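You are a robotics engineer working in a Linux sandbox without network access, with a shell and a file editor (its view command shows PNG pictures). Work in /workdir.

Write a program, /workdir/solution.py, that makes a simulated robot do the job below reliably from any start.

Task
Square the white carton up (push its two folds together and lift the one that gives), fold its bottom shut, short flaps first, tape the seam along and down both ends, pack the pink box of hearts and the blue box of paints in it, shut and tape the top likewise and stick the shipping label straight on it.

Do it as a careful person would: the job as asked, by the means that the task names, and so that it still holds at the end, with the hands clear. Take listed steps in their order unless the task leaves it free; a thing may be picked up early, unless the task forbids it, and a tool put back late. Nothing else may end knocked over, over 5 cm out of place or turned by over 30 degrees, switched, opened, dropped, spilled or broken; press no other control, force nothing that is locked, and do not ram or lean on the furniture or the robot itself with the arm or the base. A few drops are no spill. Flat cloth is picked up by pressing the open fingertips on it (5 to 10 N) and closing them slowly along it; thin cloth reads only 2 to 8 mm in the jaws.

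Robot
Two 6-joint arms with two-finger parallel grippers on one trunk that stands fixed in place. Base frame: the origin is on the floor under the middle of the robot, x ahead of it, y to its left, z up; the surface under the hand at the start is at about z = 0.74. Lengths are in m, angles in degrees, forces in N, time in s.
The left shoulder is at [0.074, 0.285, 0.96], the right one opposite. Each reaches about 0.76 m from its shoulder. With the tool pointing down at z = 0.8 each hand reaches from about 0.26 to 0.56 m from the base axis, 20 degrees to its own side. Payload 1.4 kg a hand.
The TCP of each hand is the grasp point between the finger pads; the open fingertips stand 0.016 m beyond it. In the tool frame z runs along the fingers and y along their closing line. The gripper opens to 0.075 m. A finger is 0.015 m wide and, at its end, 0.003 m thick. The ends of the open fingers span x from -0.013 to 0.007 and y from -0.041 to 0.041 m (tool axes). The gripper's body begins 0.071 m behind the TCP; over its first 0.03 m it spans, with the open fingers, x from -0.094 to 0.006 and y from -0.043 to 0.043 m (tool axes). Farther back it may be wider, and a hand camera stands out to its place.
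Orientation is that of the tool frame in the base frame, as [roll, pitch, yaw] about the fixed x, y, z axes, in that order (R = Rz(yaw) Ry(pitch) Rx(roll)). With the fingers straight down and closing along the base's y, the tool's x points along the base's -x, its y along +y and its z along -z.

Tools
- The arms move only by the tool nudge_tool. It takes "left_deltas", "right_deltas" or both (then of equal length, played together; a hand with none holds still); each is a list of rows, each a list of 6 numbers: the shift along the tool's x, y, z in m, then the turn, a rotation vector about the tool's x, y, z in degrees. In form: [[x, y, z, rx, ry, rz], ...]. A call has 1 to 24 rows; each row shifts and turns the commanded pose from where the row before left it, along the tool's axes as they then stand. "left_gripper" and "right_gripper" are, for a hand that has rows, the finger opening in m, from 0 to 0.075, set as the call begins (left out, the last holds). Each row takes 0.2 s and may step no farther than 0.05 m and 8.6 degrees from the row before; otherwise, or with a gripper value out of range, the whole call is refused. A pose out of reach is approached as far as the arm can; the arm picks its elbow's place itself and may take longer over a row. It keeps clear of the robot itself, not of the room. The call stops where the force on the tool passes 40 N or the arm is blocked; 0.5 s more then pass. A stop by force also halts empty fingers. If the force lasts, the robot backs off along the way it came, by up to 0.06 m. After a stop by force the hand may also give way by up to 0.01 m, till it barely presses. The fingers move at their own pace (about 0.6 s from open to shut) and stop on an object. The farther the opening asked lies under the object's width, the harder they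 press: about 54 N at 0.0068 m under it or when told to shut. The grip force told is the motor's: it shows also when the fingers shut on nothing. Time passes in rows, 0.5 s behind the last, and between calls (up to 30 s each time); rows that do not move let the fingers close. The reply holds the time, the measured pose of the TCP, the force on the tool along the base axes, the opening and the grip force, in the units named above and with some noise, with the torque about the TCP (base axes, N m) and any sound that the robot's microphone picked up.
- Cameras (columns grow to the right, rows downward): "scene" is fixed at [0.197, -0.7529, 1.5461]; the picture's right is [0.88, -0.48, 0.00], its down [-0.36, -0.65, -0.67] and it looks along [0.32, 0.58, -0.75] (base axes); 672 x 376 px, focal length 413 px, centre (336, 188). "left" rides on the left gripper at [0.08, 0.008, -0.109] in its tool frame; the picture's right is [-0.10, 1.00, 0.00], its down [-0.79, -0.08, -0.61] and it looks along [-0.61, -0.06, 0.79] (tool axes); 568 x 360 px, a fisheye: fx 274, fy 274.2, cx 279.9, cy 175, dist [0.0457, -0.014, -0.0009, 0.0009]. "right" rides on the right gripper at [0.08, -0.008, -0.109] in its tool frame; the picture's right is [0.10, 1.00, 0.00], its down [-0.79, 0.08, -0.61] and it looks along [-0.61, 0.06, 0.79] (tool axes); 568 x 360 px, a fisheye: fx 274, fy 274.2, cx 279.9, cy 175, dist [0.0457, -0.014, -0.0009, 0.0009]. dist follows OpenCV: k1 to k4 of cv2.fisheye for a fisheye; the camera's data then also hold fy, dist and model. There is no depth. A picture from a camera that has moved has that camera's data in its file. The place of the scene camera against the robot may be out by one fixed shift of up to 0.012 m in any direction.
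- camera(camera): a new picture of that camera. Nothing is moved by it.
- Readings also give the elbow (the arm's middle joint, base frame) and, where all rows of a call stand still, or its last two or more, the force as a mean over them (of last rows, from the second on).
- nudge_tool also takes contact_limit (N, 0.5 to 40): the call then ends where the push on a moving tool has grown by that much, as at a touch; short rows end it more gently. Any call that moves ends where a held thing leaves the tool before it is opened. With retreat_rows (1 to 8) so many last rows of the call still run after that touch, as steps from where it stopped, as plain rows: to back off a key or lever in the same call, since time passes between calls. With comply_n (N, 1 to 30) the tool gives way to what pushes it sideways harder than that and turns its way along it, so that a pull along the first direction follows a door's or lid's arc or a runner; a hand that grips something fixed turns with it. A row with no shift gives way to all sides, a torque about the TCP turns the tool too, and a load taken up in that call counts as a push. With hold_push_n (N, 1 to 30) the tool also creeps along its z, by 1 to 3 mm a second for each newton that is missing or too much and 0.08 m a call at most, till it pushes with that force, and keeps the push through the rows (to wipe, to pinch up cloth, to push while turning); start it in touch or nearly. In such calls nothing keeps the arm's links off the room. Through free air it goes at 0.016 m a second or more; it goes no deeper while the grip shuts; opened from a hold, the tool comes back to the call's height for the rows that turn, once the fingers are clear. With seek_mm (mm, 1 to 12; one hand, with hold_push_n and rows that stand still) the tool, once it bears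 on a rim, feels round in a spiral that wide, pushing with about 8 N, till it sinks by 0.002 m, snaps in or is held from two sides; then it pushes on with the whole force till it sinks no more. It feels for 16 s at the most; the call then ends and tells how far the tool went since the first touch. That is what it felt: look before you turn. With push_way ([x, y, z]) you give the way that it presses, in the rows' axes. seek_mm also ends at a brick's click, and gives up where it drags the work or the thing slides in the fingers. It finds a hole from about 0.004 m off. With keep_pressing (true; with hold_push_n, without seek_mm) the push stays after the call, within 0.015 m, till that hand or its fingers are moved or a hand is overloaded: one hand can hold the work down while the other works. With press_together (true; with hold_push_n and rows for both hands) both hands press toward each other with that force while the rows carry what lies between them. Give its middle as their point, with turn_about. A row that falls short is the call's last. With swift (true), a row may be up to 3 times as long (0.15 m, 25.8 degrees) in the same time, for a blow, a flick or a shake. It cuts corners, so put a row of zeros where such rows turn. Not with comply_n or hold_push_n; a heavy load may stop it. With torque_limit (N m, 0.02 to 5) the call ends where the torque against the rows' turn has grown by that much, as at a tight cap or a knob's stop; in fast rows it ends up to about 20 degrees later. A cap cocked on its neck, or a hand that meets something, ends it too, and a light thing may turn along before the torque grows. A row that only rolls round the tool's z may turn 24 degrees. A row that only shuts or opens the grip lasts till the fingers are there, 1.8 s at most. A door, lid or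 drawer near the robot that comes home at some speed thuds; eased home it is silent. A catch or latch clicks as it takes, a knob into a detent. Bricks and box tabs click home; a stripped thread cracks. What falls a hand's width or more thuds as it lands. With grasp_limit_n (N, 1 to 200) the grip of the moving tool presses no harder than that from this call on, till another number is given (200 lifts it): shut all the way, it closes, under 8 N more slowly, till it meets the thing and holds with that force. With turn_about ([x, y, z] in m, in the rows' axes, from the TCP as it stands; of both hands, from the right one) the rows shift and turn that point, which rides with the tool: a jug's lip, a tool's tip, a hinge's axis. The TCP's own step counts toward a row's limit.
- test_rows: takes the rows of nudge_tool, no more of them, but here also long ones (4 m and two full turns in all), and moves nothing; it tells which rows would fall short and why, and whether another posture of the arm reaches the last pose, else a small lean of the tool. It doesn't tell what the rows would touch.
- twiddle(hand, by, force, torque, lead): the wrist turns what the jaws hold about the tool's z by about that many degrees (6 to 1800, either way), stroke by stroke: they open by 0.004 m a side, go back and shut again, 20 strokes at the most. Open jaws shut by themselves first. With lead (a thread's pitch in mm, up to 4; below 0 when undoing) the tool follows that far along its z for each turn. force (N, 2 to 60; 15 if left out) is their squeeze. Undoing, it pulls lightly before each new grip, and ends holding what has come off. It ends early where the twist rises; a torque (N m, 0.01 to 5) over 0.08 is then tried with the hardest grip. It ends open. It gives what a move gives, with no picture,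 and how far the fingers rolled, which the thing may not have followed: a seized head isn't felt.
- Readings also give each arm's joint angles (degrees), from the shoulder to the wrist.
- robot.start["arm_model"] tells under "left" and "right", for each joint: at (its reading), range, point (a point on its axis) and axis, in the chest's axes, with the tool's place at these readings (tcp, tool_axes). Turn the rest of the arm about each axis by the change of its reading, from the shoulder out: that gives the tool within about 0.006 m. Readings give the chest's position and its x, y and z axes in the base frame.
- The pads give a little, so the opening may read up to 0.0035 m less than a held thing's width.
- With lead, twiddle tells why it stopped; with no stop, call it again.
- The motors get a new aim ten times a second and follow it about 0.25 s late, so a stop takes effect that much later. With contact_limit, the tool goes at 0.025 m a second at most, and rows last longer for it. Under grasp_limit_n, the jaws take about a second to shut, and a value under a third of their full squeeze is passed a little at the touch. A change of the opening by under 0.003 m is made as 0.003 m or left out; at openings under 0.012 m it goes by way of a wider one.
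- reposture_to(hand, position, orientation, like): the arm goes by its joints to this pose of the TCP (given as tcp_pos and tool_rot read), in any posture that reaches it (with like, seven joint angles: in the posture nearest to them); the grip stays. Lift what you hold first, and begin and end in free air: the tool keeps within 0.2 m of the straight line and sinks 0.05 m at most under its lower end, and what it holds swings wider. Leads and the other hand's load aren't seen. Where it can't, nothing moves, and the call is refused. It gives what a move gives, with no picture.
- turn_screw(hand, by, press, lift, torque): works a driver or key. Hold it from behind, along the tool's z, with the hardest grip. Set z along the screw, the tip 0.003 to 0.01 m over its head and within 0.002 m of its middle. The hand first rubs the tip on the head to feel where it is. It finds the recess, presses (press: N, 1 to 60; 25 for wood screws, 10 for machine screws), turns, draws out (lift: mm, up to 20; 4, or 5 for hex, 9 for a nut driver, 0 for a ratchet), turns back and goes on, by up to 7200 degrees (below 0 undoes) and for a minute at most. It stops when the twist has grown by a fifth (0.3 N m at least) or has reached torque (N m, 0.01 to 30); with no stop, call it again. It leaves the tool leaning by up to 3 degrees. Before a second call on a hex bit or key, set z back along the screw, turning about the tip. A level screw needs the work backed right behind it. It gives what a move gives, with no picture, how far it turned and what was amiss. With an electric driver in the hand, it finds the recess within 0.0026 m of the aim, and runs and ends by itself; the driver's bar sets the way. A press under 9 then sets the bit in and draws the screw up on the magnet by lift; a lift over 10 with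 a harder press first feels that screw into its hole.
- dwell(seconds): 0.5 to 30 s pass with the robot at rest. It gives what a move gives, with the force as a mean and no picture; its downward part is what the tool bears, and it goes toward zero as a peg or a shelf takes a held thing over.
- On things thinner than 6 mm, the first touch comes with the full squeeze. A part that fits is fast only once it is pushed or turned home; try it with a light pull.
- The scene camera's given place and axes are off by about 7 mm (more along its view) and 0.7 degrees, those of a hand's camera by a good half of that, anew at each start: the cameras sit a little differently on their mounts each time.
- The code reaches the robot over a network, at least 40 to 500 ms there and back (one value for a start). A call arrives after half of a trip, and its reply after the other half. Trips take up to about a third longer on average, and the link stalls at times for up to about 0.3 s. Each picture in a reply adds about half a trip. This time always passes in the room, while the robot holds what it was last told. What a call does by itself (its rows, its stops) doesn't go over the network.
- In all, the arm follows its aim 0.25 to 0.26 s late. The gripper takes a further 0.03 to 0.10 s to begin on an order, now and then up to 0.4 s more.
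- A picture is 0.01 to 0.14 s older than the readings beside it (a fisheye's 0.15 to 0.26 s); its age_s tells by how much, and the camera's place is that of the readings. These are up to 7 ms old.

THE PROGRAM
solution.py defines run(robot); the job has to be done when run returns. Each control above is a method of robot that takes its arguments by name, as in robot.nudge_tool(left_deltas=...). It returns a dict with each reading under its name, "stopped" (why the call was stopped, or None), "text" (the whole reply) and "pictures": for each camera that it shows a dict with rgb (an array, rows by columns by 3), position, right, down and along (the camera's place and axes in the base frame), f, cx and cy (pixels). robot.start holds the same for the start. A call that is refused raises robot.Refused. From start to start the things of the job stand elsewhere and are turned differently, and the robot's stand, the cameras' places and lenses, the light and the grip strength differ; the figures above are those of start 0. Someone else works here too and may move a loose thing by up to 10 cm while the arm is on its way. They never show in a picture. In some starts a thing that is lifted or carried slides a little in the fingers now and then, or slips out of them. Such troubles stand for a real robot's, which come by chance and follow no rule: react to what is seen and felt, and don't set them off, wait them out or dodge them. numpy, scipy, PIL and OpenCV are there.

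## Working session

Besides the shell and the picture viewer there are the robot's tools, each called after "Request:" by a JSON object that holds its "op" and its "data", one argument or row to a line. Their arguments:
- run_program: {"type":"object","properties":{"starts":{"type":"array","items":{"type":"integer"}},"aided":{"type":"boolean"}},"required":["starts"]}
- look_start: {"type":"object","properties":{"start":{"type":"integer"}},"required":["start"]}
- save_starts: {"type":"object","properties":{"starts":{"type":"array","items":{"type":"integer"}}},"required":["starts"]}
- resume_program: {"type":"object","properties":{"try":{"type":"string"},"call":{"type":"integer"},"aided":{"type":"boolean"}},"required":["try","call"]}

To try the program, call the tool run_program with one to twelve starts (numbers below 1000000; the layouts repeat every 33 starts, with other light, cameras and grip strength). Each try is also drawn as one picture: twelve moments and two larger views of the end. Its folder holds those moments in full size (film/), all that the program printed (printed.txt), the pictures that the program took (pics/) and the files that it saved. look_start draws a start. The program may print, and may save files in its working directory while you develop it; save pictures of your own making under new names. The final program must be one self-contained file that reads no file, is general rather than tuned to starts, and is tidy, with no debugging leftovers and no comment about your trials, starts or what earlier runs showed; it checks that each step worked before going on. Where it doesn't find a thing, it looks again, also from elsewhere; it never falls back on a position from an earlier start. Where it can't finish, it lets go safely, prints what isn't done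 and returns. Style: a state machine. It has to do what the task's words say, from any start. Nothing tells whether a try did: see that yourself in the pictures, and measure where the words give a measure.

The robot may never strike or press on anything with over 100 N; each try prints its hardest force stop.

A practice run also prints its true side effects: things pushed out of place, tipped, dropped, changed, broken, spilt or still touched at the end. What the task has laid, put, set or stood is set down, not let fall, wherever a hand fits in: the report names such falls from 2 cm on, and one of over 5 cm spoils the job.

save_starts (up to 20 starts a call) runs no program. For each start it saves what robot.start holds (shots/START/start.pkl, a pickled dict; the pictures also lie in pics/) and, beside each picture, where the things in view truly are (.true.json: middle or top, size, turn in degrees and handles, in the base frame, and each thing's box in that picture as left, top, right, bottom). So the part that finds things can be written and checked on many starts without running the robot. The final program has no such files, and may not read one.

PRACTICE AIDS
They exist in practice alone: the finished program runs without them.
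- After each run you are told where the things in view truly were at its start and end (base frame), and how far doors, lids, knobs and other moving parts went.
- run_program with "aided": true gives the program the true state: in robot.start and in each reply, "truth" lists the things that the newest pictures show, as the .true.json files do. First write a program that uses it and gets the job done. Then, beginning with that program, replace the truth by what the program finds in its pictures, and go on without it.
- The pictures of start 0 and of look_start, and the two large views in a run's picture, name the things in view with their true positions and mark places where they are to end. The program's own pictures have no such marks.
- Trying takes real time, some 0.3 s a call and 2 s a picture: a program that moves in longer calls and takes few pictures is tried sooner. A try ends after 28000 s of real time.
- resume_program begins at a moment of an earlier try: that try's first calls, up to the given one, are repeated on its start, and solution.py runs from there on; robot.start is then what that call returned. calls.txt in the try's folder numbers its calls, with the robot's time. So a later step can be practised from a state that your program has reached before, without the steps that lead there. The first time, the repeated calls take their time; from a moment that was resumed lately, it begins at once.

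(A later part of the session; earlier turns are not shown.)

Request:
{"op": "run_program", "data": {
  "starts": [50,52,55,58,59,56,60,61,62,63,64,65],
  "aided": true
}}

```text
start 50: the program ran to its end; ended at 1641 s after 773 calls; force stops 0; side effects: none; picture: runs/103_start50/film.png
truly, at the start (base frame, m): pink box of hearts middle [0.485, 0.168, 0.76], turned -114.0 degrees; white carton inside top [0.444, -0.031, 0.813], turned -102.0 degrees; blue box of paints middle [0.717, 0.008, 0.757], turned -170.0 degrees; shipping label middle [0.645, 0.21, 0.815], turned -67.0 degrees; white carton back bottom flap middle [0.375, -0.159, 0.751], turned to 0.0 degrees (shut 90.0, open 0.0); white carton left bottom flap middle [0.413, 0.006, 0.748], turned to 0.0 degrees (shut 90.0, open 0.0); white carton right bottom flap middle [0.372, -0.189, 0.744], turned to -0.0 degrees (shut 90.0, open 0.0); white carton front bottom flap middle [0.403, -0.022, 0.742], turned to 0.0 degrees (shut 90.0, open 0.0); white carton back wall middle [0.459, -0.177, 0.751], turned to 178.0 degrees (shut 90.0, open 0.0); white carton left wall middle [0.494, -0.01, 0.748], turned to 2.0 degrees (shut 90.0, open 0.0); white carton right wall middle [0.453, -0.207, 0.744], turned to 2.0 degrees (shut 90.0, open 0.0); label feeder middle [0.675, 0.223, 0.777], turned -67.0 degrees; white carton left top flap middle [0.575, -0.027, 0.748], turned to 0.0 degrees (shut 90.0, open 0.0); white carton back top flap middle [0.544, -0.194, 0.751], turned to 0.0 degrees (shut 90.0, open 0.0); white carton right top flap middle [0.534, -0.223, 0.744], turned to -0.0 degrees (shut 90.0, open 0.0); white carton front top flap middle [0.572, -0.058, 0.742], turned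 to 0.0 degrees (shut 90.0, open 0.0)
truly, at the end (base frame, m): white carton middle [0.53, -0.076, 0.792], turned -88.0 degrees; shipping label middle [0.43, -0.078, 0.845], turned -178.0 degrees; white carton left top flap middle [0.457, -0.014, 0.839], turned to 89.8 degrees (shut 90.0, open 0.0); white carton back top flap middle [0.422, -0.084, 0.843], turned to 90.2 degrees (shut 90.0, open 0.0); white carton left wall middle [0.455, 0.021, 0.792], turned to 87.9 degrees (shut 90.0, open 0.0); white carton front top flap middle [0.494, -0.077, 0.843], turned to 90.2 degrees (shut 90.0, open 0.0); white carton back wall middle [0.387, -0.085, 0.792], turned to 92.1 degrees (shut 90.0, open 0.0); white carton right top flap middle [0.459, -0.147, 0.839], turned to 89.8 degrees (shut 90.0, open 0.0); white carton right wall middle [0.462, -0.182, 0.792], turned to 87.9 degrees (shut 90.0, open 0.0); label feeder middle [0.675, 0.223, 0.777], turned -67.0 degrees; red tape gun middle [0.403, -0.547, 0.769], turned 62.0 degrees
truly, parts that move: white carton back bottom flap turns from 90 (shut) to 0 (open) degrees: 0 at the start, -0.8 to 90.3 on the way, 90 at the end; white carton left bottom flap turns from 90 (shut) to 0 (open) degrees: 0 at the start, 0 to 134.3 on the way, 89.7 at the end; white carton right bottom flap turns from 90 (shut) to 0 (open) degrees: -0 at the start, -0.4 to 125.9 on the way, 89.7 at the end; white carton front bottom flap turns from 90 (shut) to 0 (open) degrees: 0 at the start, -5.6 to 90.3 on the way, 90 at the end; white carton back wall turns from 90 (shut) to 0 (open) degrees: 178 at the start, 45 to 178 on the way, 92.1 at the end; white carton left wall turns from 90 (shut) to 0 (open) degrees: 2 at the start, 2 to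 135 on the way, 87.9 at the end; white carton right wall turns from 90 (shut) to 0 (open) degrees: 2 at the start, 2 to 135 on the way, 87.9 at the end; white carton left top flap turns from 90 (shut) to 0 (open) degrees: 0 at the start, -1.3 to 102.7 on the way, 89.8 at the end
clear_work_place: the blue box slipped out of the hand
tape: the gun slipped out of the hand
fetch_gun: stopped in row 6 (right hand): the arm was blocked (hand on something outside); the commanded pose is now the measured one
Tape at the bottom, on the right wall, the seam and the left wall: [0.062 0.199 0.058] m
Tape at the top, on the right wall, the seam and the left wall: [0.08  0.199 0.08 ] m
The label is turned by 0 degrees and lies 0.003 m from its goal.
put_gun_back: the gun is out of reach
put_gun_back: the gun is out of reach
put_gun_back: the gun is out of reach

start 52: the program ran to its end; ended at 1259 s after 668 calls; force stops 0; side effects: none; picture: runs/103_start52/film.png
truly, at the start (base frame, m): white carton middle [0.379, -0.12, 0.742], turned -90.0 degrees; pink box of hearts middle [0.346, 0.061, 0.76], turned 40.0 degrees; white carton inside top [0.334, -0.12, 0.813], turned -90.0 degrees; blue box of paints middle [0.244, 0.161, 0.757], turned 7.0 degrees; shipping label middle [0.537, 0.12, 0.815], turned -90.0 degrees; white carton front bottom flap middle [0.293, -0.12, 0.742], turned to 0.0 degrees (shut 90.0, open 0.0); white carton left bottom flap middle [0.297, -0.09, 0.748], turned to 0.0 degrees (shut 90.0, open 0.0); white carton back bottom flap middle [0.293, -0.26, 0.751], turned to 0.0 degrees (shut 90.0, open 0.0); white carton left wall middle [0.379, -0.09, 0.748], turned to 2.0 degrees (shut 90.0, open 0.0); white carton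 back wall middle [0.379, -0.26, 0.751], turned to 178.0 degrees (shut 90.0, open 0.0); white carton right bottom flap middle [0.297, -0.29, 0.744], turned to -0.0 degrees (shut 90.0, open 0.0); white carton right wall middle [0.379, -0.29, 0.744], turned to 2.0 degrees (shut 90.0, open 0.0); white carton left top flap middle [0.461, -0.09, 0.748], turned to 0.0 degrees (shut 90.0, open 0.0); label feeder middle [0.57, 0.12, 0.777], turned -90.0 degrees; white carton front top flap middle [0.465, -0.12, 0.742], turned to 0.0 degrees (shut 90.0, open 0.0); white carton back top flap middle [0.465, -0.26, 0.751], turned to 0.0 degrees (shut 90.0, open 0.0)
truly, at the end (base frame, m): white carton middle [0.521, -0.079, 0.792], turned -88.0 degrees; shipping label middle [0.418, -0.082, 0.845], turned -178.0 degrees; white carton right top flap middle [0.452, -0.147, 0.839], turned to 89.7 degrees (shut 90.0, open 0.0); white carton right wall middle [0.453, -0.183, 0.792], turned to 89.9 degrees (shut 90.0, open 0.0); red tape gun middle [0.409, -0.508, 0.769], turned 9.0 degrees; white carton back top flap middle [0.414, -0.082, 0.843], turned to 90.1 degrees (shut 90.0, open 0.0); white carton back wall middle [0.378, -0.083, 0.792], turned to 90.1 degrees (shut 90.0, open 0.0); white carton front top flap middle [0.486, -0.08, 0.843], turned to 90.1 degrees (shut 90.0, open 0.0); white carton left top flap middle [0.448, -0.015, 0.839], turned to 89.7 degrees (shut 90.0, open 0.0); label feeder middle [0.57, 0.12, 0.777], turned -90.0 degrees; white carton left wall middle [0.446, 0.021, 0.792], turned to 89.9 degrees (shut 90.0, open 0.0); carton leaflet middle [0.778, -0.23, 0.873], turned -90.0 degrees
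truly, parts that move: white carton front bottom flap turns from 90 (shut) to 0 (open) degrees: 0 at the start, -3.3 to 90.3 on the way, 90 at the end; white carton left bottom flap turns from 90 (shut) to 0 (open) degrees: 0 at the start, 0 to 112.4 on the way, 89.7 at the end; white carton back bottom flap turns from 90 (shut) to 0 (open) degrees: 0 at the start, -1.5 to 90.3 on the way, 90 at the end; white carton left wall turns from 90 (shut) to 0 (open) degrees: 2 at the start, 2 to 135.1 on the way, 89.9 at the end; white carton back wall turns from 90 (shut) to 0 (open) degrees: 178 at the start, 45 to 178 on the way, 90.1 at the end; white carton right bottom flap turns from 90 (shut) to 0 (open) degrees: -0 at the start, -0.3 to 123.2 on the way, 89.7 at the end; white carton right wall turns from 90 (shut) to 0 (open) degrees: 2 at the start, 2 to 135.1 on the way, 89.9 at the end; white carton left top flap turns from 90 (shut) to 0 (open) degrees: 0 at the start, -2.2 to 102.8 on the way, 89.7 at the end
Tape at the bottom, on the right wall, the seam and the left wall: [0.059 0.199 0.059] m
tape: the gun slipped out of the hand
Tape at the top, on the right wall, the seam and the left wall: [0.08  0.199 0.08 ] m
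The label is turned by 6 degrees and lies 0.001 m from its goal.
The job is done.

start 55: the program ran to its end; ended at 645 s after 327 calls; force stops 0; side effects: none; picture: runs/103_start55/film.png
truly, at the start (base frame, m): white carton middle [0.319, -0.073, 0.742], turned -73.0 degrees; pink box of hearts middle [0.316, 0.127, 0.76], turned 25.0 degrees; white carton inside top [0.276, -0.086, 0.813], turned -73.0 degrees; blue box of paints middle [0.473, 0.169, 0.757], turned -120.0 degrees; shipping label middle [0.603, 0.083, 0.815], turned -78.0 degrees; white carton left bottom flap middle [0.231, -0.068, 0.748], turned to 0.0 degrees (shut 90.0, open 0.0); white carton left wall middle [0.31, -0.044, 0.748], turned to 2.0 degrees (shut 90.0, open 0.0); white carton front bottom flap middle [0.236, -0.098, 0.742], turned to 0.0 degrees (shut 90.0, open 0.0); white carton back bottom flap middle [0.278, -0.232, 0.751], turned to 0.0 degrees (shut 90.0, open 0.0); white carton back wall middle [0.36, -0.207, 0.751], turned to 178.0 degrees (shut 90.0, open 0.0); white carton left top flap middle [0.389, -0.02, 0.748], turned to 0.0 degrees (shut 90.0, open 0.0); white carton front top flap middle [0.401, -0.047, 0.742], turned to 0.0 degrees (shut 90.0, open 0.0); white carton right bottom flap middle [0.29, -0.26, 0.744], turned to -0.0 degrees (shut 90.0, open 0.0); white carton right wall middle [0.369, -0.236, 0.744], turned to 2.0 degrees (shut 90.0, open 0.0); white carton back top flap middle [0.443, -0.181, 0.751], turned to 0.0 degrees (shut 90.0, open 0.0)
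truly, at the end (base frame, m): white carton middle [0.465, -0.094, 0.861], turned -64.0 degrees; pink box of hearts middle [0.237, 0.186, 0.76], turned 0.0 degrees; white carton inside top [0.529, -0.062, 0.906], turned -64.0 degrees; blue box of paints middle [0.279, 0.342, 0.757], turned -144.0 degrees; shipping label middle [0.603, 0.083, 0.815], turned -78.0 degrees; white carton front bottom flap middle [0.474, -0.089, 0.946], turned to 17.1 degrees (shut 90.0, open 0.0); red tape gun middle [0.418, -0.549, 0.769], turned 28.0 degrees; white carton right bottom flap middle [0.56, -0.124, 0.917], turned to 75.2 degrees (shut 90.0, open 0.0); white carton right wall middle [0.575, -0.155, 0.861], turned to 88.5 degrees (shut 90.0, open 0.0); white carton front top flap middle [0.465, -0.094, 0.775], turned to -0.2 degrees (shut 90.0, open 0.0); white carton right top flap middle [0.575, -0.155, 0.779], turned to -0.0 degrees (shut 90.0, open 0.0); white carton left wall middle [0.486, 0.028, 0.861], turned to 88.5 degrees (shut 90.0, open 0.0); white carton left bottom flap middle [0.5, -0.004, 0.912], turned to 84.5 degrees (shut 90.0, open 0.0); white carton back bottom flap middle [0.592, -0.035, 0.948], turned to 5.7 degrees (shut 90.0, open 0.0); white carton left top flap middle [0.486, 0.028, 0.779], turned to 0.0 degrees (shut 90.0, open 0.0); carton leaflet middle [0.737, -0.321, 0.873], turned -90.0 degrees
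truly, parts that move: white carton left bottom flap turns from 90 (shut) to 0 (open) degrees: 0 at the start, 0 to 119 on the way, 84.5 at the end; white carton left wall turns from 90 (shut) to 0 (open) degrees: 2 at the start, 2 to 135 on the way, 88.5 at the end; white carton front bottom flap turns from 90 (shut) to 0 (open) degrees: 0 at the start, -3.5 to 59.1 on the way, 17.1 at the end; white carton back bottom flap turns from 90 (shut) to 0 (open) degrees: 0 at the start, -2.8 to 72 on the way, 5.7 at the end; white carton back wall turns from 90 (shut) to 0 (open) degrees: 178 at the start, 45 to 178 on the way, 91.5 at the end; white carton left top flap turns from 90 (shut) to 0 (open) degrees: 0 at the start, 0 to 0 on the way, 0 at the end; white carton front top flap turns from 90 (shut) to 0 (open) degrees: 0 at the start, -4.2 to 2 on the way, -0.2 at the end; white carton right bottom flap turns from 90 (shut) to 0 (open) degrees: -0 at the start, -0.4 to 123.9 on the way, 75.2 at the end
press_long_flaps: the carton is not as expected
place_carton: the carton is out of reach
place_carton: the carton is out of reach
place_carton: the carton is out of reach
place_carton: the carton is out of reach
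place_carton: the carton is out of reach
Not done: bottom taped, boxes packed, top taped, label stuck on

start 58: the program ran to its end; ended at 1221 s after 589 calls; force stops 0; side effects: none; picture: runs/103_start58/film.png
truly, at the start (base frame, m): pink box of hearts middle [0.334, -0.01, 0.76], turned -48.0 degrees; white carton inside top [0.354, -0.189, 0.813], turned -119.0 degrees; blue box of paints middle [0.386, 0.13, 0.757], turned 165.0 degrees; shipping label middle [0.563, 0.115, 0.815], turned -90.0 degrees; white carton left wall middle [0.408, -0.184, 0.748], turned to 2.0 degrees (shut 90.0, open 0.0); white carton back wall middle [0.326, -0.333, 0.751], turned to 178.0 degrees (shut 90.0, open 0.0); white carton front bottom flap middle [0.318, -0.169, 0.742], turned to 0.0 degrees (shut 90.0, open 0.0); white carton left bottom flap middle [0.335, -0.144, 0.748], turned to 0.0 degrees (shut 90.0, open 0.0); white carton left top flap middle [0.48, -0.224, 0.748], turned to 0.0 degrees (shut 90.0, open 0.0); white carton front top flap middle [0.469, -0.252, 0.742], turned to 0.0 degrees (shut 90.0, open 0.0); white carton back bottom flap middle [0.25, -0.292, 0.751], turned to 0.0 degrees (shut 90.0, open 0.0); white carton back top flap middle [0.402, -0.375, 0.751], turned to 0.0 degrees (shut 90.0, open 0.0); white carton right wall middle [0.312, -0.36, 0.744], turned to 2.0 degrees (shut 90.0, open 0.0); white carton right bottom flap middle [0.239, -0.32, 0.744], turned to -0.0 degrees (shut 90.0, open 0.0); white carton right top flap middle [0.384, -0.399, 0.744], turned to -0.0 degrees (shut 90.0, open 0.0); red tape gun middle [0.429, -0.574, 0.769], turned 7.0 degrees
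truly, at the end (base frame, m): white carton middle [0.355, -0.083, 0.861], turned -87.0 degrees; pink box of hearts middle [0.399, 0.32, 0.76], turned 180.0 degrees; white carton inside top [0.426, -0.078, 0.906], turned -87.0 degrees; blue box of paints middle [0.278, 0.319, 0.757], turned 54.0 degrees; shipping label middle [0.563, 0.115, 0.815], turned -90.0 degrees; white carton back bottom flap middle [0.462, -0.076, 0.912], turned to 90.1 degrees (shut 90.0, open 0.0); white carton right bottom flap middle [0.43, -0.145, 0.908], turned to 89.9 degrees (shut 90.0, open 0.0); white carton front bottom flap middle [0.39, -0.08, 0.912], turned to 90.3 degrees (shut 90.0, open 0.0); white carton left bottom flap middle [0.422, -0.012, 0.908], turned to 89.9 degrees (shut 90.0, open 0.0); white carton back wall middle [0.498, -0.074, 0.861], turned to 90.3 degrees (shut 90.0, open 0.0); white carton right wall middle [0.433, -0.18, 0.861], turned to 89.7 degrees (shut 90.0, open 0.0); white carton back top flap middle [0.498, -0.074, 0.775], turned to 0.4 degrees (shut 90.0, open 0.0); white carton right top flap middle [0.432, -0.18, 0.779], turned to -0.0 degrees (shut 90.0, open 0.0); white carton front top flap middle [0.355, -0.083, 0.775], turned to 0.8 degrees (shut 90.0, open 0.0); carton leaflet middle [0.773, -0.227, 0.873], turned -92.0 degrees; red tape gun middle [0.582, -0.477, 0.767], turned 149.0 degrees
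truly, parts that move: white carton left wall turns from 90 (shut) to 0 (open) degrees: 2 at the start, 2 to 135 on the way, 89.7 at the end; white carton back wall turns from 90 (shut) to 0 (open) degrees: 178 at the start, 45 to 178 on the way, 90.3 at the end; white carton front bottom flap turns from 90 (shut) to 0 (open) degrees: 0 at the start, -3.2 to 90.3 on the way, 90.3 at the end; white carton left bottom flap turns from 90 (shut) to 0 (open) degrees: 0 at the start, 0 to 112.1 on the way, 89.9 at the end; white carton left top flap turns from 90 (shut) to 0 (open) degrees: 0 at the start, 0 to 0 on the way, 0 at the end; white carton front top flap turns from 90 (shut) to 0 (open) degrees: 0 at the start, -2.3 to 2.1 on the way, 0.8 at the end; white carton back bottom flap turns from 90 (shut) to 0 (open) degrees: 0 at the start, -1.7 to 90.3 on the way, 90.1 at the end; white carton back top flap turns from 90 (shut) to 0 (open) degrees: 0 at the start, -0.3 to 3.6 on the way, 0.4 at the end
tape: stopped in row 12 (right hand): the arm was blocked; the commanded pose is now the measured one
tape: stopped in row 12 (right hand): the arm was blocked; the commanded pose is now the measured one
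recover: the gun slipped out of the hand
Tape at the bottom, on the right wall, the seam and the left wall: [0.061 0.02  0.   ] m
tape: stopped in row 11 (right hand): the arm was blocked; the commanded pose is now the measured one
Tape at the bottom, on the right wall, the seam and the left wall: [0.059 0.02  0.   ] m
tape: the gun slipped out of the hand
recover: the gun was not found

start 59: the program ran to its end; ended at 1458 s after 671 calls; force stops 0; side effects: ro gun is still touched; picture: runs/103_start59/film.png
truly, at the start (base frame, m): pink box of hearts middle [0.408, 0.065, 0.76], turned 106.0 degrees; white carton inside top [0.494, -0.108, 0.813], turned -116.0 degrees; blue box of paints middle [0.413, 0.247, 0.757], turned -79.0 degrees; shipping label middle [0.559, 0.266, 0.815], turned -117.0 degrees; white carton back bottom flap middle [0.394, -0.215, 0.751], turned to 0.0 degrees (shut 90.0, open 0.0); white carton front bottom flap middle [0.456, -0.089, 0.742], turned to 0.0 degrees (shut 90.0, open 0.0); white carton left bottom flap middle [0.473, -0.064, 0.748], turned to 0.0 degrees (shut 90.0, open 0.0); white carton right bottom flap middle [0.384, -0.243, 0.744], turned to -0.0 degrees (shut 90.0, open 0.0); white carton back wall middle [0.472, -0.253, 0.751], turned to 178.0 degrees (shut 90.0, open 0.0); white carton left wall middle [0.547, -0.1, 0.748], turned to 2.0 degrees (shut 90.0, open 0.0); white carton right wall middle [0.458, -0.28, 0.744], turned to 2.0 degrees (shut 90.0, open 0.0); label feeder middle [0.589, 0.251, 0.777], turned -117.0 degrees; white carton back top flap middle [0.549, -0.291, 0.751], turned to 0.0 degrees (shut 90.0, open 0.0); white carton front top flap middle [0.611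, -0.165, 0.742], turned to 0.0 degrees (shut 90.0, open 0.0); white carton left top flap middle [0.621, -0.137, 0.748], turned to 0.0 degrees (shut 90.0, open 0.0); white carton right top flap middle [0.532, -0.316, 0.744], turned to -0.0 degrees (shut 90.0, open 0.0)
truly, at the end (base frame, m): white carton middle [0.524, -0.069, 0.792], turned -87.0 degrees; blue box of paints middle [0.453, -0.071, 0.805], turned 2.0 degrees; shipping label middle [0.559, 0.266, 0.815], turned -117.0 degrees; red tape gun middle [0.461, -0.589, 0.789], turned 87.0 degrees; label feeder middle [0.589, 0.251, 0.777], turned -117.0 degrees
truly, parts that move: white carton back bottom flap turns from 90 (shut) to 0 (open) degrees: 0 at the start, -2.7 to 90.3 on the way, 90 at the end; white carton front bottom flap turns from 90 (shut) to 0 (open) degrees: 0 at the start, -1.9 to 90.3 on the way, 90 at the end; white carton left bottom flap turns from 90 (shut) to 0 (open) degrees: 0 at the start, 0 to 112.8 on the way, 89.7 at the end; white carton right bottom flap turns from 90 (shut) to 0 (open) degrees: -0 at the start, -0 to 125.2 on the way, 89.7 at the end; white carton back wall turns from 90 (shut) to 0 (open) degrees: 178 at the start, 45 to 178 on the way, 91.2 at the end; white carton left wall turns from 90 (shut) to 0 (open) degrees: 2 at the start, 2 to 135 on the way, 88.8 at the end; white carton right wall turns from 90 (shut) to 0 (open) degrees: 2 at the start, 2 to 135 on the way, 88.8 at the end; white carton back top flap turns from 90 (shut) to 0 (open) degrees: 0 at the start, -0.1 to 90.3 on the way, 52.1 at the end
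Tape at the bottom, on the right wall, the seam and the left wall: [0.062 0.199 0.058] m
tape: the gun slipped out of the hand
fetch_gun: the gun is not in the jaws
fetch_gun: the gun is not in the jaws
fetch_gun: the gun is not in the jaws
fetch_gun: the gun is not in the jaws
fetch_gun: the gun is not in the jaws

start 56: the program ran to its end; ended at 1364 s after 680 calls; force stops 0; side effects: none; picture: runs/103_start56/film.png
truly, at the start (base frame, m): white carton middle [0.438, -0.3, 0.742], turned -63.0 degrees; pink box of hearts middle [0.38, -0.03, 0.76], turned 106.0 degrees; white carton inside top [0.399, -0.321, 0.813], turned -63.0 degrees; blue box of paints middle [0.452, 0.182, 0.757], turned -158.0 degrees; shipping label middle [0.68, -0.022, 0.815], turned -62.0 degrees; white carton left bottom flap middle [0.351, -0.312, 0.748], turned to 0.0 degrees (shut 90.0, open 0.0); white carton left wall middle [0.424, -0.274, 0.748], turned to 2.0 degrees (shut 90.0, open 0.0); white carton front bottom flap middle [0.362, -0.34, 0.742], turned to 0.0 degrees (shut 90.0, open 0.0); white carton left top flap middle [0.498, -0.236, 0.748], turned to 0.0 degrees (shut 90.0, open 0.0); white carton front top flap middle [0.515, -0.261, 0.742], turned to 0.0 degrees (shut 90.0, open 0.0); white carton back bottom flap middle [0.426, -0.464, 0.751], turned to 0.0 degrees (shut 90.0, open 0.0); white carton back wall middle [0.503, -0.425, 0.751], turned to 178.0 degrees (shut 90.0, open 0.0); white carton back top flap middle [0.579, -0.385, 0.751], turned to 0.0 degrees (shut 90.0, open 0.0)
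truly, at the end (base frame, m): white carton middle [0.432, -0.144, 0.792], turned -89.0 degrees; shipping label middle [0.333, -0.146, 0.845], turned -180.0 degrees; white carton right top flap middle [0.362, -0.213, 0.839], turned to 89.8 degrees (shut 90.0, open 0.0); white carton right wall middle [0.363, -0.248, 0.792], turned to 89.4 degrees (shut 90.0, open 0.0); white carton back top flap middle [0.324, -0.148, 0.843], turned to 90.1 degrees (shut 90.0, open 0.0); white carton front top flap middle [0.397, -0.145, 0.843], turned to 90.1 degrees (shut 90.0, open 0.0); white carton back wall middle [0.289, -0.149, 0.792], turned to 90.6 degrees (shut 90.0, open 0.0); red tape gun middle [0.486, -0.497, 0.769], turned 62.0 degrees; white carton left top flap middle [0.359, -0.08, 0.839], turned to 89.8 degrees (shut 90.0, open 0.0); white carton left wall middle [0.358, -0.045, 0.792], turned to 89.4 degrees (shut 90.0, open 0.0)
truly, parts that move: white carton left bottom flap turns from 90 (shut) to 0 (open) degrees: 0 at the start, 0 to 112.5 on the way, 89.7 at the end; white carton left wall turns from 90 (shut) to 0 (open) degrees: 2 at the start, 2 to 135 on the way, 89.4 at the end; white carton front bottom flap turns from 90 (shut) to 0 (open) degrees: 0 at the start, -7 to 90.3 on the way, 90 at the end; white carton left top flap turns from 90 (shut) to 0 (open) degrees: 0 at the start, -1.4 to 102.8 on the way, 89.8 at the end; white carton front top flap turns from 90 (shut) to 0 (open) degrees: 0 at the start, -0.5 to 90.3 on the way, 90.1 at the end; white carton back bottom flap turns from 90 (shut) to 0 (open) degrees: 0 at the start, -3.4 to 90.3 on the way, 89.9 at the end; white carton back wall turns from 90 (shut) to 0 (open) degrees: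 178 at the start, 45 to 178 on the way, 90.6 at the end; white carton back top flap turns from 90 (shut) to 0 (open) degrees: 0 at the start, -0.4 to 90.3 on the way, 90.1 at the end
tape: the gun slipped out of the hand
Tape at the bottom, on the right wall, the seam and the left wall: [0.061 0.199 0.064] m
Tape at the top, on the right wall, the seam and the left wall: [0.08  0.199 0.08 ] m
The label is turned by -1 degrees and lies 0.004 m from its goal.
put_gun_back: the gun is out of reach
put_gun_back: the gun is out of reach
put_gun_back: the gun is out of reach
put_gun_back: the gun is out of reach
put_gun_back: the gun is out of reach
Not done: gun put back

start 60: the program ran to its end; ended at 1521 s after 785 calls; force stops 0; side effects: none; picture: runs/103_start60/film.png
truly, at the start (base frame, m): white carton middle [0.36, -0.219, 0.742], turned -16.0 degrees; pink box of hearts middle [0.299, 0.035, 0.76], turned 25.0 degrees; white carton inside top [0.348, -0.262, 0.813], turned -16.0 degrees; blue box of paints middle [0.331, 0.193, 0.757], turned 0.0 degrees; shipping label middle [0.583, 0.055, 0.815], turned -103.0 degrees; white carton left wall middle [0.331, -0.211, 0.748], turned to 2.0 degrees (shut 90.0, open 0.0); white carton left bottom flap middle [0.308, -0.29, 0.748], turned to 0.0 degrees (shut 90.0, open 0.0); white carton front bottom flap middle [0.336, -0.302, 0.742], turned to 0.0 degrees (shut 90.0, open 0.0); white carton left top flap middle [0.354, -0.132, 0.748], turned to 0.0 degrees (shut 90.0, open 0.0); white carton front top flap middle [0.384, -0.136, 0.742], turned to 0.0 degrees (shut 90.0, open 0.0); white carton back wall middle [0.495, -0.258, 0.751], turned to 178.0 degrees (shut 90.0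, open 0.0); white carton back bottom flap middle [0.471, -0.341, 0.751], turned to 0.0 degrees (shut 90.0, open 0.0); white carton back top flap middle [0.518, -0.175, 0.751], turned to 0.0 degrees (shut 90.0, open 0.0); white carton right bottom flap middle [0.501, -0.345, 0.744], turned to -0.0 degrees (shut 90.0, open 0.0); red tape gun middle [0.407, -0.492, 0.769], turned -13.0 degrees; label feeder middle [0.615, 0.048, 0.777], turned -103.0 degrees
truly, at the end (base frame, m): white carton middle [0.512, -0.078, 0.792], turned -88.0 degrees; white carton inside top [0.44, -0.08, 0.748], turned -88.0 degrees; shipping label middle [0.41, -0.08, 0.845], turned -178.0 degrees; white carton right top flap middle [0.442, -0.147, 0.839], turned to 89.9 degrees (shut 90.0, open 0.0); white carton right wall middle [0.443, -0.182, 0.792], turned to 89.8 degrees (shut 90.0, open 0.0); red tape gun middle [0.411, -0.497, 0.769], turned -12.0 degrees; white carton back top flap middle [0.404, -0.082, 0.843], turned to 90.2 degrees (shut 90.0, open 0.0); white carton back wall middle [0.368, -0.083, 0.792], turned to 90.2 degrees (shut 90.0, open 0.0); white carton front top flap middle [0.476, -0.079, 0.843], turned to 90.1 degrees (shut 90.0, open 0.0); white carton left top flap middle [0.437, -0.014, 0.839], turned to 89.9 degrees (shut 90.0, open 0.0); white carton left wall middle [0.436, 0.021, 0.792], turned to 89.8 degrees (shut 90.0, open 0.0); carton leaflet middle [0.748, -0.257, 0.873], turned -91.0 degrees; label feeder middle [0.615, 0.048, 0.777], turned -103.0 degrees
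truly, parts that move: white carton left wall turns from 90 (shut) to 0 (open) degrees: 2 at the start, 2 to 135 on the way, 89.8 at the end; white carton left bottom flap turns from 90 (shut) to 0 (open) degrees: 0 at the start, 0 to 123.7 on the way, 89.7 at the end; white carton front bottom flap turns from 90 (shut) to 0 (open) degrees: 0 at the start, -0.4 to 90.4 on the way, 90.1 at the end; white carton left top flap turns from 90 (shut) to 0 (open) degrees: 0 at the start, -1.7 to 102.8 on the way, 89.9 at the end; white carton front top flap turns from 90 (shut) to 0 (open) degrees: 0 at the start, -1 to 90.3 on the way, 90.1 at the end; white carton back wall turns from 90 (shut) to 0 (open) degrees: 178 at the start, 45 to 178 on the way, 90.2 at the end; white carton back bottom flap turns from 90 (shut) to 0 (open) degrees: 0 at the start, -0.5 to 90.3 on the way, 90 at the end; white carton back top flap turns from 90 (shut) to 0 (open) degrees: 0 at the start, -0.8 to 90.3 on the way, 90.2 at the end
tape: the gun slipped out of the hand
Tape at the bottom, on the right wall, the seam and the left wall: [0.061 0.199 0.059] m
tape: the gun slipped out of the hand
Tape at the top, on the right wall, the seam and the left wall: [0.08  0.199 0.08 ] m
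The label is turned by -1 degrees and lies 0.002 m from its goal.
The job is done.

start 61: the program ran to its end; ended at 1562 s after 743 calls; force stops 0; side effects: none; picture: runs/103_start61/film.png
truly, at the start (base frame, m): white carton middle [0.389, -0.192, 0.742], turned -82.0 degrees; pink box of hearts middle [0.501, 0.006, 0.76], turned -82.0 degrees; white carton inside top [0.345, -0.198, 0.813], turned -82.0 degrees; blue box of paints middle [0.44, 0.117, 0.757], turned -1.0 degrees; shipping label middle [0.673, 0.068, 0.815], turned -99.0 degrees; white carton front bottom flap middle [0.304, -0.204, 0.742], turned to 0.0 degrees (shut 90.0, open 0.0); white carton left bottom flap middle [0.304, -0.173, 0.748], turned to 0.0 degrees (shut 90.0, open 0.0); white carton back bottom flap middle [0.323, -0.342, 0.751], turned to 0.0 degrees (shut 90.0, open 0.0); white carton left wall middle [0.385, -0.162, 0.748], turned to 2.0 degrees (shut 90.0, open 0.0); white carton back wall middle [0.409, -0.33, 0.751], turned to 178.0 degrees (shut 90.0, open 0.0); white carton left top flap middle [0.467, -0.151, 0.748], turned to 0.0 degrees (shut 90.0, open 0.0); white carton front top flap middle [0.475, -0.18, 0.742], turned to 0.0 degrees (shut 90.0, open 0.0); white carton back top flap middle [0.494, -0.319, 0.751], turned to 0.0 degrees (shut 90.0, open 0.0); red tape gun middle [0.536, -0.519, 0.769], turned 8.0 degrees
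truly, at the end (base frame, m): white carton middle [0.526, -0.077, 0.792], turned -87.0 degrees; shipping label middle [0.673, 0.068, 0.815], turned -99.0 degrees; white carton left top flap middle [0.451, -0.015, 0.839], turned to 89.9 degrees (shut 90.0, open 0.0); white carton front top flap middle [0.49, -0.079, 0.843], turned to 90.2 degrees (shut 90.0, open 0.0); white carton back top flap middle [0.418, -0.083, 0.843], turned to 90.2 degrees (shut 90.0, open 0.0); white carton left wall middle [0.448, 0.02, 0.792], turned to 89.9 degrees (shut 90.0, open 0.0); white carton right top flap middle [0.458, -0.147, 0.839], turned to 89.9 degrees (shut 90.0, open 0.0); white carton back wall middle [0.383, -0.085, 0.792], turned to 90.1 degrees (shut 90.0, open 0.0); white carton right wall middle [0.46, -0.183, 0.792], turned to 89.9 degrees (shut 90.0, open 0.0); label feeder middle [0.706, 0.063, 0.777], turned -99.0 degrees; red tape gun middle [0.513, -0.331, 0.767], turned 171.0 degrees
truly, parts that move: white carton front bottom flap turns from 90 (shut) to 0 (open) degrees: 0 at the start, 0 to 90.3 on the way, 90 at the end; white carton left bottom flap turns from 90 (shut) to 0 (open) degrees: 0 at the start, 0 to 123.7 on the way, 89.7 at the end; white carton back bottom flap turns from 90 (shut) to 0 (open) degrees: 0 at the start, -0.1 to 90.3 on the way, 90 at the end; white carton left wall turns from 90 (shut) to 0 (open) degrees: 2 at the start, 2 to 135 on the way, 89.9 at the end; white carton back wall turns from 90 (shut) to 0 (open) degrees: 178 at the start, 45 to 178 on the way, 90.1 at the end; white carton left top flap turns from 90 (shut) to 0 (open) degrees: 0 at the start, -1.3 to 102.8 on the way, 89.9 at the end; white carton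 front top flap turns from 90 (shut) to 0 (open) degrees: 0 at the start, -0.9 to 90.3 on the way, 90.2 at the end; white carton back top flap turns from 90 (shut) to 0 (open) degrees: 0 at the start, -0.3 to 90.3 on the way, 90.2 at the end
Tape at the bottom, on the right wall, the seam and the left wall: [0.056 0.199 0.061] m
tape: the gun slipped out of the hand
tape: the gun slipped out of the hand
recover: the gun was not found
recover: the gun was not found
recover: the gun was not found
recover: the gun was not found

start 62: the program ran to its end; ended at 1620 s after 675 calls; force stops 0; side effects: none; picture: runs/103_start62/film.png
truly, at the start (base frame, m): white carton middle [0.472, -0.16, 0.742], turned -83.0 degrees; pink box of hearts middle [0.403, 0.091, 0.76], turned -93.0 degrees; white carton inside top [0.428, -0.166, 0.813], turned -83.0 degrees; blue box of paints middle [0.451, 0.206, 0.757], turned -84.0 degrees; shipping label middle [0.652, 0.104, 0.815], turned -94.0 degrees; white carton left bottom flap middle [0.386, -0.141, 0.748], turned to 0.0 degrees (shut 90.0, open 0.0); white carton front bottom flap middle [0.386, -0.171, 0.742], turned to 0.0 degrees (shut 90.0, open 0.0); white carton left wall middle [0.468, -0.13, 0.748], turned to 2.0 degrees (shut 90.0, open 0.0); white carton back bottom flap middle [0.405, -0.31, 0.751], turned to 0.0 degrees (shut 90.0, open 0.0); white carton right bottom flap middle [0.412, -0.34, 0.744], turned to -0.0 degrees (shut 90.0, open 0.0); white carton back wall middle [0.49, -0.299, 0.751], turned to 178.0 degrees (shut 90.0, open 0.0); white carton left top flap middle [0.55, -0.12, 0.748], turned to 0.0 degrees (shut 90.0, open 0.0); white carton front top flap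 middle [0.558, -0.149, 0.742], turned to 0.0 degrees (shut 90.0, open 0.0); white carton back top flap middle [0.576, -0.288, 0.751], turned to 0.0 degrees (shut 90.0, open 0.0); red tape gun middle [0.489, -0.467, 0.769], turned 12.0 degrees
truly, at the end (base frame, m): white carton middle [0.528, -0.08, 0.792], turned -89.0 degrees; shipping label middle [0.652, 0.104, 0.815], turned -94.0 degrees; white carton front top flap middle [0.492, -0.081, 0.843], turned to 90.1 degrees (shut 90.0, open 0.0); white carton left top flap middle [0.455, -0.017, 0.839], turned to 89.8 degrees (shut 90.0, open 0.0); white carton back top flap middle [0.42, -0.086, 0.843], turned to 90.1 degrees (shut 90.0, open 0.0); white carton right top flap middle [0.457, -0.15, 0.839], turned to 89.8 degrees (shut 90.0, open 0.0); white carton left wall middle [0.453, 0.018, 0.792], turned to 88.3 degrees (shut 90.0, open 0.0); white carton back wall middle [0.384, -0.087, 0.792], turned to 91.7 degrees (shut 90.0, open 0.0); white carton right wall middle [0.458, -0.185, 0.792], turned to 88.3 degrees (shut 90.0, open 0.0); red tape gun middle [0.47, -0.249, 0.767], turned -139.0 degrees; label feeder middle [0.685, 0.102, 0.777], turned -94.0 degrees; carton leaflet middle [0.815, -0.291, 0.873], turned -85.0 degrees
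truly, parts that move: white carton left bottom flap turns from 90 (shut) to 0 (open) degrees: 0 at the start, 0 to 125.2 on the way, 89.7 at the end; white carton front bottom flap turns from 90 (shut) to 0 (open) degrees: 0 at the start, -2.2 to 90.3 on the way, 90 at the end; white carton left wall turns from 90 (shut) to 0 (open) degrees: 2 at the start, 2 to 135 on the way, 88.3 at the end; white carton back bottom flap turns from 90 (shut) to 0 (open) degrees: 0 at the start, -1.5 to 90.3 on the way, 90 at the end; white carton right bottom flap turns from 90 (shut) to 0 (open) degrees: -0 at the start, -0.2 to 122.4 on the way, 89.7 at the end; white carton back wall turns from 90 (shut) to 0 (open) degrees: 178 at the start, 45 to 178 on the way, 91.7 at the end; white carton left top flap turns from 90 (shut) to 0 (open) degrees: 0 at the start, -0.5 to 102.9 on the way, 89.8 at the end; white carton front top flap turns from 90 (shut) to 0 (open) degrees: 0 at the start, -1.1 to 90.3 on the way, 90.1 at the end
Tape at the bottom, on the right wall, the seam and the left wall: [0.058 0.199 0.059] m
tape: the gun slipped out of the hand
recover: the gun was not found
recover: the gun was not found
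recover: the gun was not found
recover: the gun was not found
recover: the gun was not found

start 63: the program ran to its end; ended at 1874 s after 907 calls; force stops 0; side effects: none; picture: runs/103_start63/film.png
truly, at the start (base frame, m): white carton middle [0.463, -0.135, 0.742], turned -61.0 degrees; pink box of hearts middle [0.378, 0.114, 0.76], turned -175.0 degrees; white carton inside top [0.424, -0.157, 0.813], turned -61.0 degrees; blue box of paints middle [0.398, 0.296, 0.757], turned -29.0 degrees; shipping label middle [0.583, 0.171, 0.815], turned -66.0 degrees; white carton left bottom flap middle [0.376, -0.148, 0.748], turned to 0.0 degrees (shut 90.0, open 0.0); white carton front bottom flap middle [0.387, -0.177, 0.742], turned to 0.0 degrees (shut 90.0, open 0.0); white carton left wall middle [0.449, -0.109, 0.748], turned to 2.0 degrees (shut 90.0, open 0.0); white carton left top flap middle [0.521, -0.07, 0.748], turned to 0.0 degrees (shut 90.0, open 0.0); white carton front top flap middle [0.539, -0.094, 0.742], turned to 0.0 degrees (shut 90.0, open 0.0); white carton back bottom flap middle [0.454, -0.3, 0.751], turned to 0.0 degrees (shut 90.0, open 0.0); white carton back wall middle [0.53, -0.258, 0.751], turned to 178.0 degrees (shut 90.0, open 0.0); white carton right bottom flap middle [0.472, -0.324, 0.744], turned to -0.0 degrees (shut 90.0, open 0.0); label feeder middle [0.613, 0.184, 0.777], turned -66.0 degrees; white carton back top flap middle [0.606, -0.217, 0.751], turned to 0.0 degrees (shut 90.0, open 0.0)
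truly, at the end (base frame, m): white carton middle [0.519, -0.071, 0.792], turned -84.0 degrees; shipping label middle [0.421, -0.077, 0.845], turned -173.0 degrees; white carton right top flap middle [0.455, -0.145, 0.839], turned to 89.7 degrees (shut 90.0, open 0.0); white carton right wall middle [0.459, -0.18, 0.792], turned to 89.9 degrees (shut 90.0, open 0.0); white carton back top flap middle [0.412, -0.083, 0.843], turned to 90.0 degrees (shut 90.0, open 0.0); red tape gun middle [0.524, -0.457, 0.769], turned 28.0 degrees; white carton back wall middle [0.376, -0.086, 0.792], turned to 90.1 degrees (shut 90.0, open 0.0); white carton front top flap middle [0.484, -0.075, 0.843], turned to 90.0 degrees (shut 90.0, open 0.0); white carton left top flap middle [0.441, -0.013, 0.839], turned to 89.7 degrees (shut 90.0, open 0.0); label feeder middle [0.613, 0.184, 0.777], turned -66.0 degrees; white carton left wall middle [0.437, 0.022, 0.792], turned to 89.9 degrees (shut 90.0, open 0.0)
truly, parts that move: white carton left bottom flap turns from 90 (shut) to 0 (open) degrees: 0 at the start, 0 to 124.2 on the way, 89.7 at the end; white carton front bottom flap turns from 90 (shut) to 0 (open) degrees: 0 at the start, -0.3 to 90.3 on the way, 90 at the end; white carton left wall turns from 90 (shut) to 0 (open) degrees: 2 at the start, 2 to 135.1 on the way, 89.9 at the end; white carton left top flap turns from 90 (shut) to 0 (open) degrees: 0 at the start, -1.7 to 102.9 on the way, 89.7 at the end; white carton front top flap turns from 90 (shut) to 0 (open) degrees: 0 at the start, -0.3 to 90.3 on the way, 90 at the end; white carton back bottom flap turns from 90 (shut) to 0 (open) degrees: 0 at the start, -0.7 to 90.3 on the way, 90 at the end; white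 carton back wall turns from 90 (shut) to 0 (open) degrees: 178 at the start, 45 to 178 on the way, 90.1 at the end; white carton right bottom flap turns from 90 (shut) to 0 (open) degrees: -0 at the start, -0.6 to 122.7 on the way, 89.7 at the end
tape: the gun slipped out of the hand
tape: the gun slipped out of the hand
tape: the gun slipped out of the hand
Tape at the bottom, on the right wall, the seam and the left wall: [0.062 0.199 0.056] m
Tape at the top, on the right wall, the seam and the left wall: [0.08  0.199 0.08 ] m
The label is turned by 1 degrees and lies 0.005 m from its goal.
The job is done.

start 64: the program ran to its end; ended at 1399 s after 733 calls; force stops 0; side effects: none; picture: runs/103_start64/film.png
truly, at the start (base frame, m): pink box of hearts middle [0.348, 0.038, 0.76], turned 85.0 degrees; white carton inside top [0.408, -0.122, 0.813], turned -139.0 degrees; blue box of paints middle [0.344, 0.169, 0.757], turned -160.0 degrees; shipping label middle [0.561, 0.106, 0.815], turned -121.0 degrees; white carton back bottom flap middle [0.275, -0.183, 0.751], turned to 0.0 degrees (shut 90.0, open 0.0); white carton right bottom flap middle [0.255, -0.206, 0.744], turned to -0.0 degrees (shut 90.0, open 0.0); white carton front bottom flap middle [0.38, -0.09, 0.742], turned to 0.0 degrees (shut 90.0, open 0.0); white carton back wall middle [0.333, -0.248, 0.751], turned to 178.0 degrees (shut 90.0, open 0.0); white carton left bottom flap middle [0.406, -0.073, 0.748], turned to 0.0 degrees (shut 90.0, open 0.0); white carton right wall middle [0.31, -0.268, 0.744], turned to 2.0 degrees (shut 90.0, open 0.0); white carton left wall middle [0.46, -0.135, 0.748], turned to 2.0 degrees (shut 90.0, open 0.0);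 white carton back top flap middle [0.39, -0.312, 0.751], turned to 0.0 degrees (shut 90.0, open 0.0); white carton right top flap middle [0.364, -0.329, 0.744], turned to -0.0 degrees (shut 90.0, open 0.0); white carton front top flap middle [0.495, -0.22, 0.742], turned to 0.0 degrees (shut 90.0, open 0.0); white carton left top flap middle [0.515, -0.197, 0.748], turned to 0.0 degrees (shut 90.0, open 0.0); label feeder middle [0.589, 0.089, 0.777], turned -121.0 degrees
truly, at the end (base frame, m): white carton middle [0.507, -0.074, 0.792], turned -88.0 degrees; shipping label middle [0.406, -0.075, 0.845], turned -179.0 degrees; white carton right top flap middle [0.437, -0.142, 0.839], turned to 89.8 degrees (shut 90.0, open 0.0); white carton right wall middle [0.438, -0.178, 0.792], turned to 89.9 degrees (shut 90.0, open 0.0); white carton back top flap middle [0.399, -0.077, 0.843], turned to 90.1 degrees (shut 90.0, open 0.0); red tape gun middle [0.409, -0.568, 0.769], turned 29.0 degrees; white carton back wall middle [0.363, -0.078, 0.792], turned to 90.1 degrees (shut 90.0, open 0.0); white carton front top flap middle [0.471, -0.075, 0.843], turned to 90.1 degrees (shut 90.0, open 0.0); white carton left top flap middle [0.433, -0.01, 0.839], turned to 89.8 degrees (shut 90.0, open 0.0); white carton left wall middle [0.432, 0.026, 0.792], turned to 89.9 degrees (shut 90.0, open 0.0); label feeder middle [0.589, 0.089, 0.777], turned -121.0 degrees; carton leaflet middle [0.734, -0.4, 0.873], turned -99.0 degrees
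truly, parts that move: white carton back bottom flap turns from 90 (shut) to 0 (open) degrees: 0 at the start, -1.5 to 90.3 on the way, 89.9 at the end; white carton right bottom flap turns from 90 (shut) to 0 (open) degrees: -0 at the start, -0.3 to 125 on the way, 89.7 at the end; white carton front bottom flap turns from 90 (shut) to 0 (open) degrees: 0 at the start, -4.2 to 90.3 on the way, 90 at the end; white carton back wall turns from 90 (shut) to 0 (open) degrees: 178 at the start, 45 to 178 on the way, 90.1 at the end; white carton left bottom flap turns from 90 (shut) to 0 (open) degrees: 0 at the start, 0 to 111.7 on the way, 89.7 at the end; white carton right wall turns from 90 (shut) to 0 (open) degrees: 2 at the start, 2 to 135.1 on the way, 89.9 at the end; white carton left wall turns from 90 (shut) to 0 (open) degrees: 2 at the start, 2 to 135.1 on the way, 89.9 at the end; white carton back top flap turns from 90 (shut) to 0 (open) degrees: 0 at the start, 0 to 90.3 on the way, 90.1 at the end
tape: the gun slipped out of the hand
Tape at the bottom, on the right wall, the seam and the left wall: [0.062 0.199 0.058] m
Tape at the top, on the right wall, the seam and the left wall: [0.08 0.   0.08] m
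Tape at the top, on the right wall, the seam and the left wall: [0.08  0.199 0.08 ] m
The label is turned by 0 degrees and lies 0.002 m from its goal.
The job is done.

start 65: the program ran to its end; ended at 1368 s after 689 calls; force stops 0; side effects: none; picture: runs/103_start65/film.png
truly, at the start (base frame, m): white carton middle [0.479, -0.17, 0.742], turned -90.0 degrees; pink box of hearts middle [0.449, -0.008, 0.76], turned 86.0 degrees; white carton inside top [0.434, -0.17, 0.813], turned -90.0 degrees; blue box of paints middle [0.47, 0.155, 0.757], turned 164.0 degrees; shipping label middle [0.637, 0.07, 0.815], turned -90.0 degrees; white carton back bottom flap middle [0.393, -0.31, 0.751], turned to 0.0 degrees (shut 90.0, open 0.0); white carton front bottom flap middle [0.393, -0.17, 0.742], turned to 0.0 degrees (shut 90.0, open 0.0); white carton left bottom flap middle [0.397, -0.14, 0.748], turned to 0.0 degrees (shut 90.0, open 0.0); white carton back wall middle [0.479, -0.31, 0.751], turned to 178.0 degrees (shut 90.0, open 0.0); white carton left wall middle [0.479, -0.14, 0.748], turned to 2.0 degrees (shut 90.0, open 0.0); white carton back top flap middle [0.565, -0.31, 0.751], turned to 0.0 degrees (shut 90.0, open 0.0); white carton left top flap middle [0.561, -0.14, 0.748], turned to 0.0 degrees (shut 90.0, open 0.0); white carton front top flap middle [0.565, -0.17, 0.742], turned to 0.0 degrees (shut 90.0, open 0.0)
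truly, at the end (base frame, m): white carton middle [0.515, -0.073, 0.792], turned -84.0 degrees; shipping label middle [0.423, -0.089, 0.845], turned -173.0 degrees; white carton right top flap middle [0.451, -0.147, 0.839], turned to 89.8 degrees (shut 90.0, open 0.0); white carton right wall middle [0.455, -0.182, 0.792], turned to 89.8 degrees (shut 90.0, open 0.0); white carton back top flap middle [0.408, -0.085, 0.843], turned to 90.1 degrees (shut 90.0, open 0.0); white carton back wall middle [0.373, -0.089, 0.792], turned to 90.2 degrees (shut 90.0, open 0.0); white carton front top flap middle [0.48, -0.077, 0.843], turned to 90.1 degrees (shut 90.0, open 0.0); red tape gun middle [0.508, -0.561, 0.769], turned 10.0 degrees; white carton left top flap middle [0.437, -0.015, 0.839], turned to 89.8 degrees (shut 90.0, open 0.0); white carton left wall middle [0.433, 0.02, 0.792], turned to 89.8 degrees (shut 90.0, open 0.0)
truly, parts that move: white carton back bottom flap turns from 90 (shut) to 0 (open) degrees: 0 at the start, -1.5 to 90.3 on the way, 90 at the end; white carton front bottom flap turns from 90 (shut) to 0 (open) degrees: 0 at the start, -2.1 to 90.3 on the way, 90 at the end; white carton left bottom flap turns from 90 (shut) to 0 (open) degrees: 0 at the start, 0 to 112.2 on the way, 89.7 at the end; white carton back wall turns from 90 (shut) to 0 (open) degrees: 178 at the start, 45 to 178 on the way, 90.2 at the end; white carton left wall turns from 90 (shut) to 0 (open) degrees: 2 at the start, 2 to 135 on the way, 89.8 at the end; white carton back top flap turns from 90 (shut) to 0 (open) degrees: 0 at the start, 0 to 90.3 on the way, 90.1 at the end; white carton left top flap turns from 90 (shut) to 0 (open) degrees: 0 at the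 start, -0.4 to 102.9 on the way, 89.8 at the end; white carton front top flap turns from 90 (shut) to 0 (open) degrees: 0 at the start, -0.6 to 90.3 on the way, 90.1 at the end
tape: the gun slipped out of the hand
Tape at the bottom, on the right wall, the seam and the left wall: [0.061 0.199 0.062] m
Tape at the top, on the right wall, the seam and the left wall: [0.08  0.199 0.08 ] m
The label is turned by 0 degrees and lies 0.007 m from its goal.
The job is done.
```

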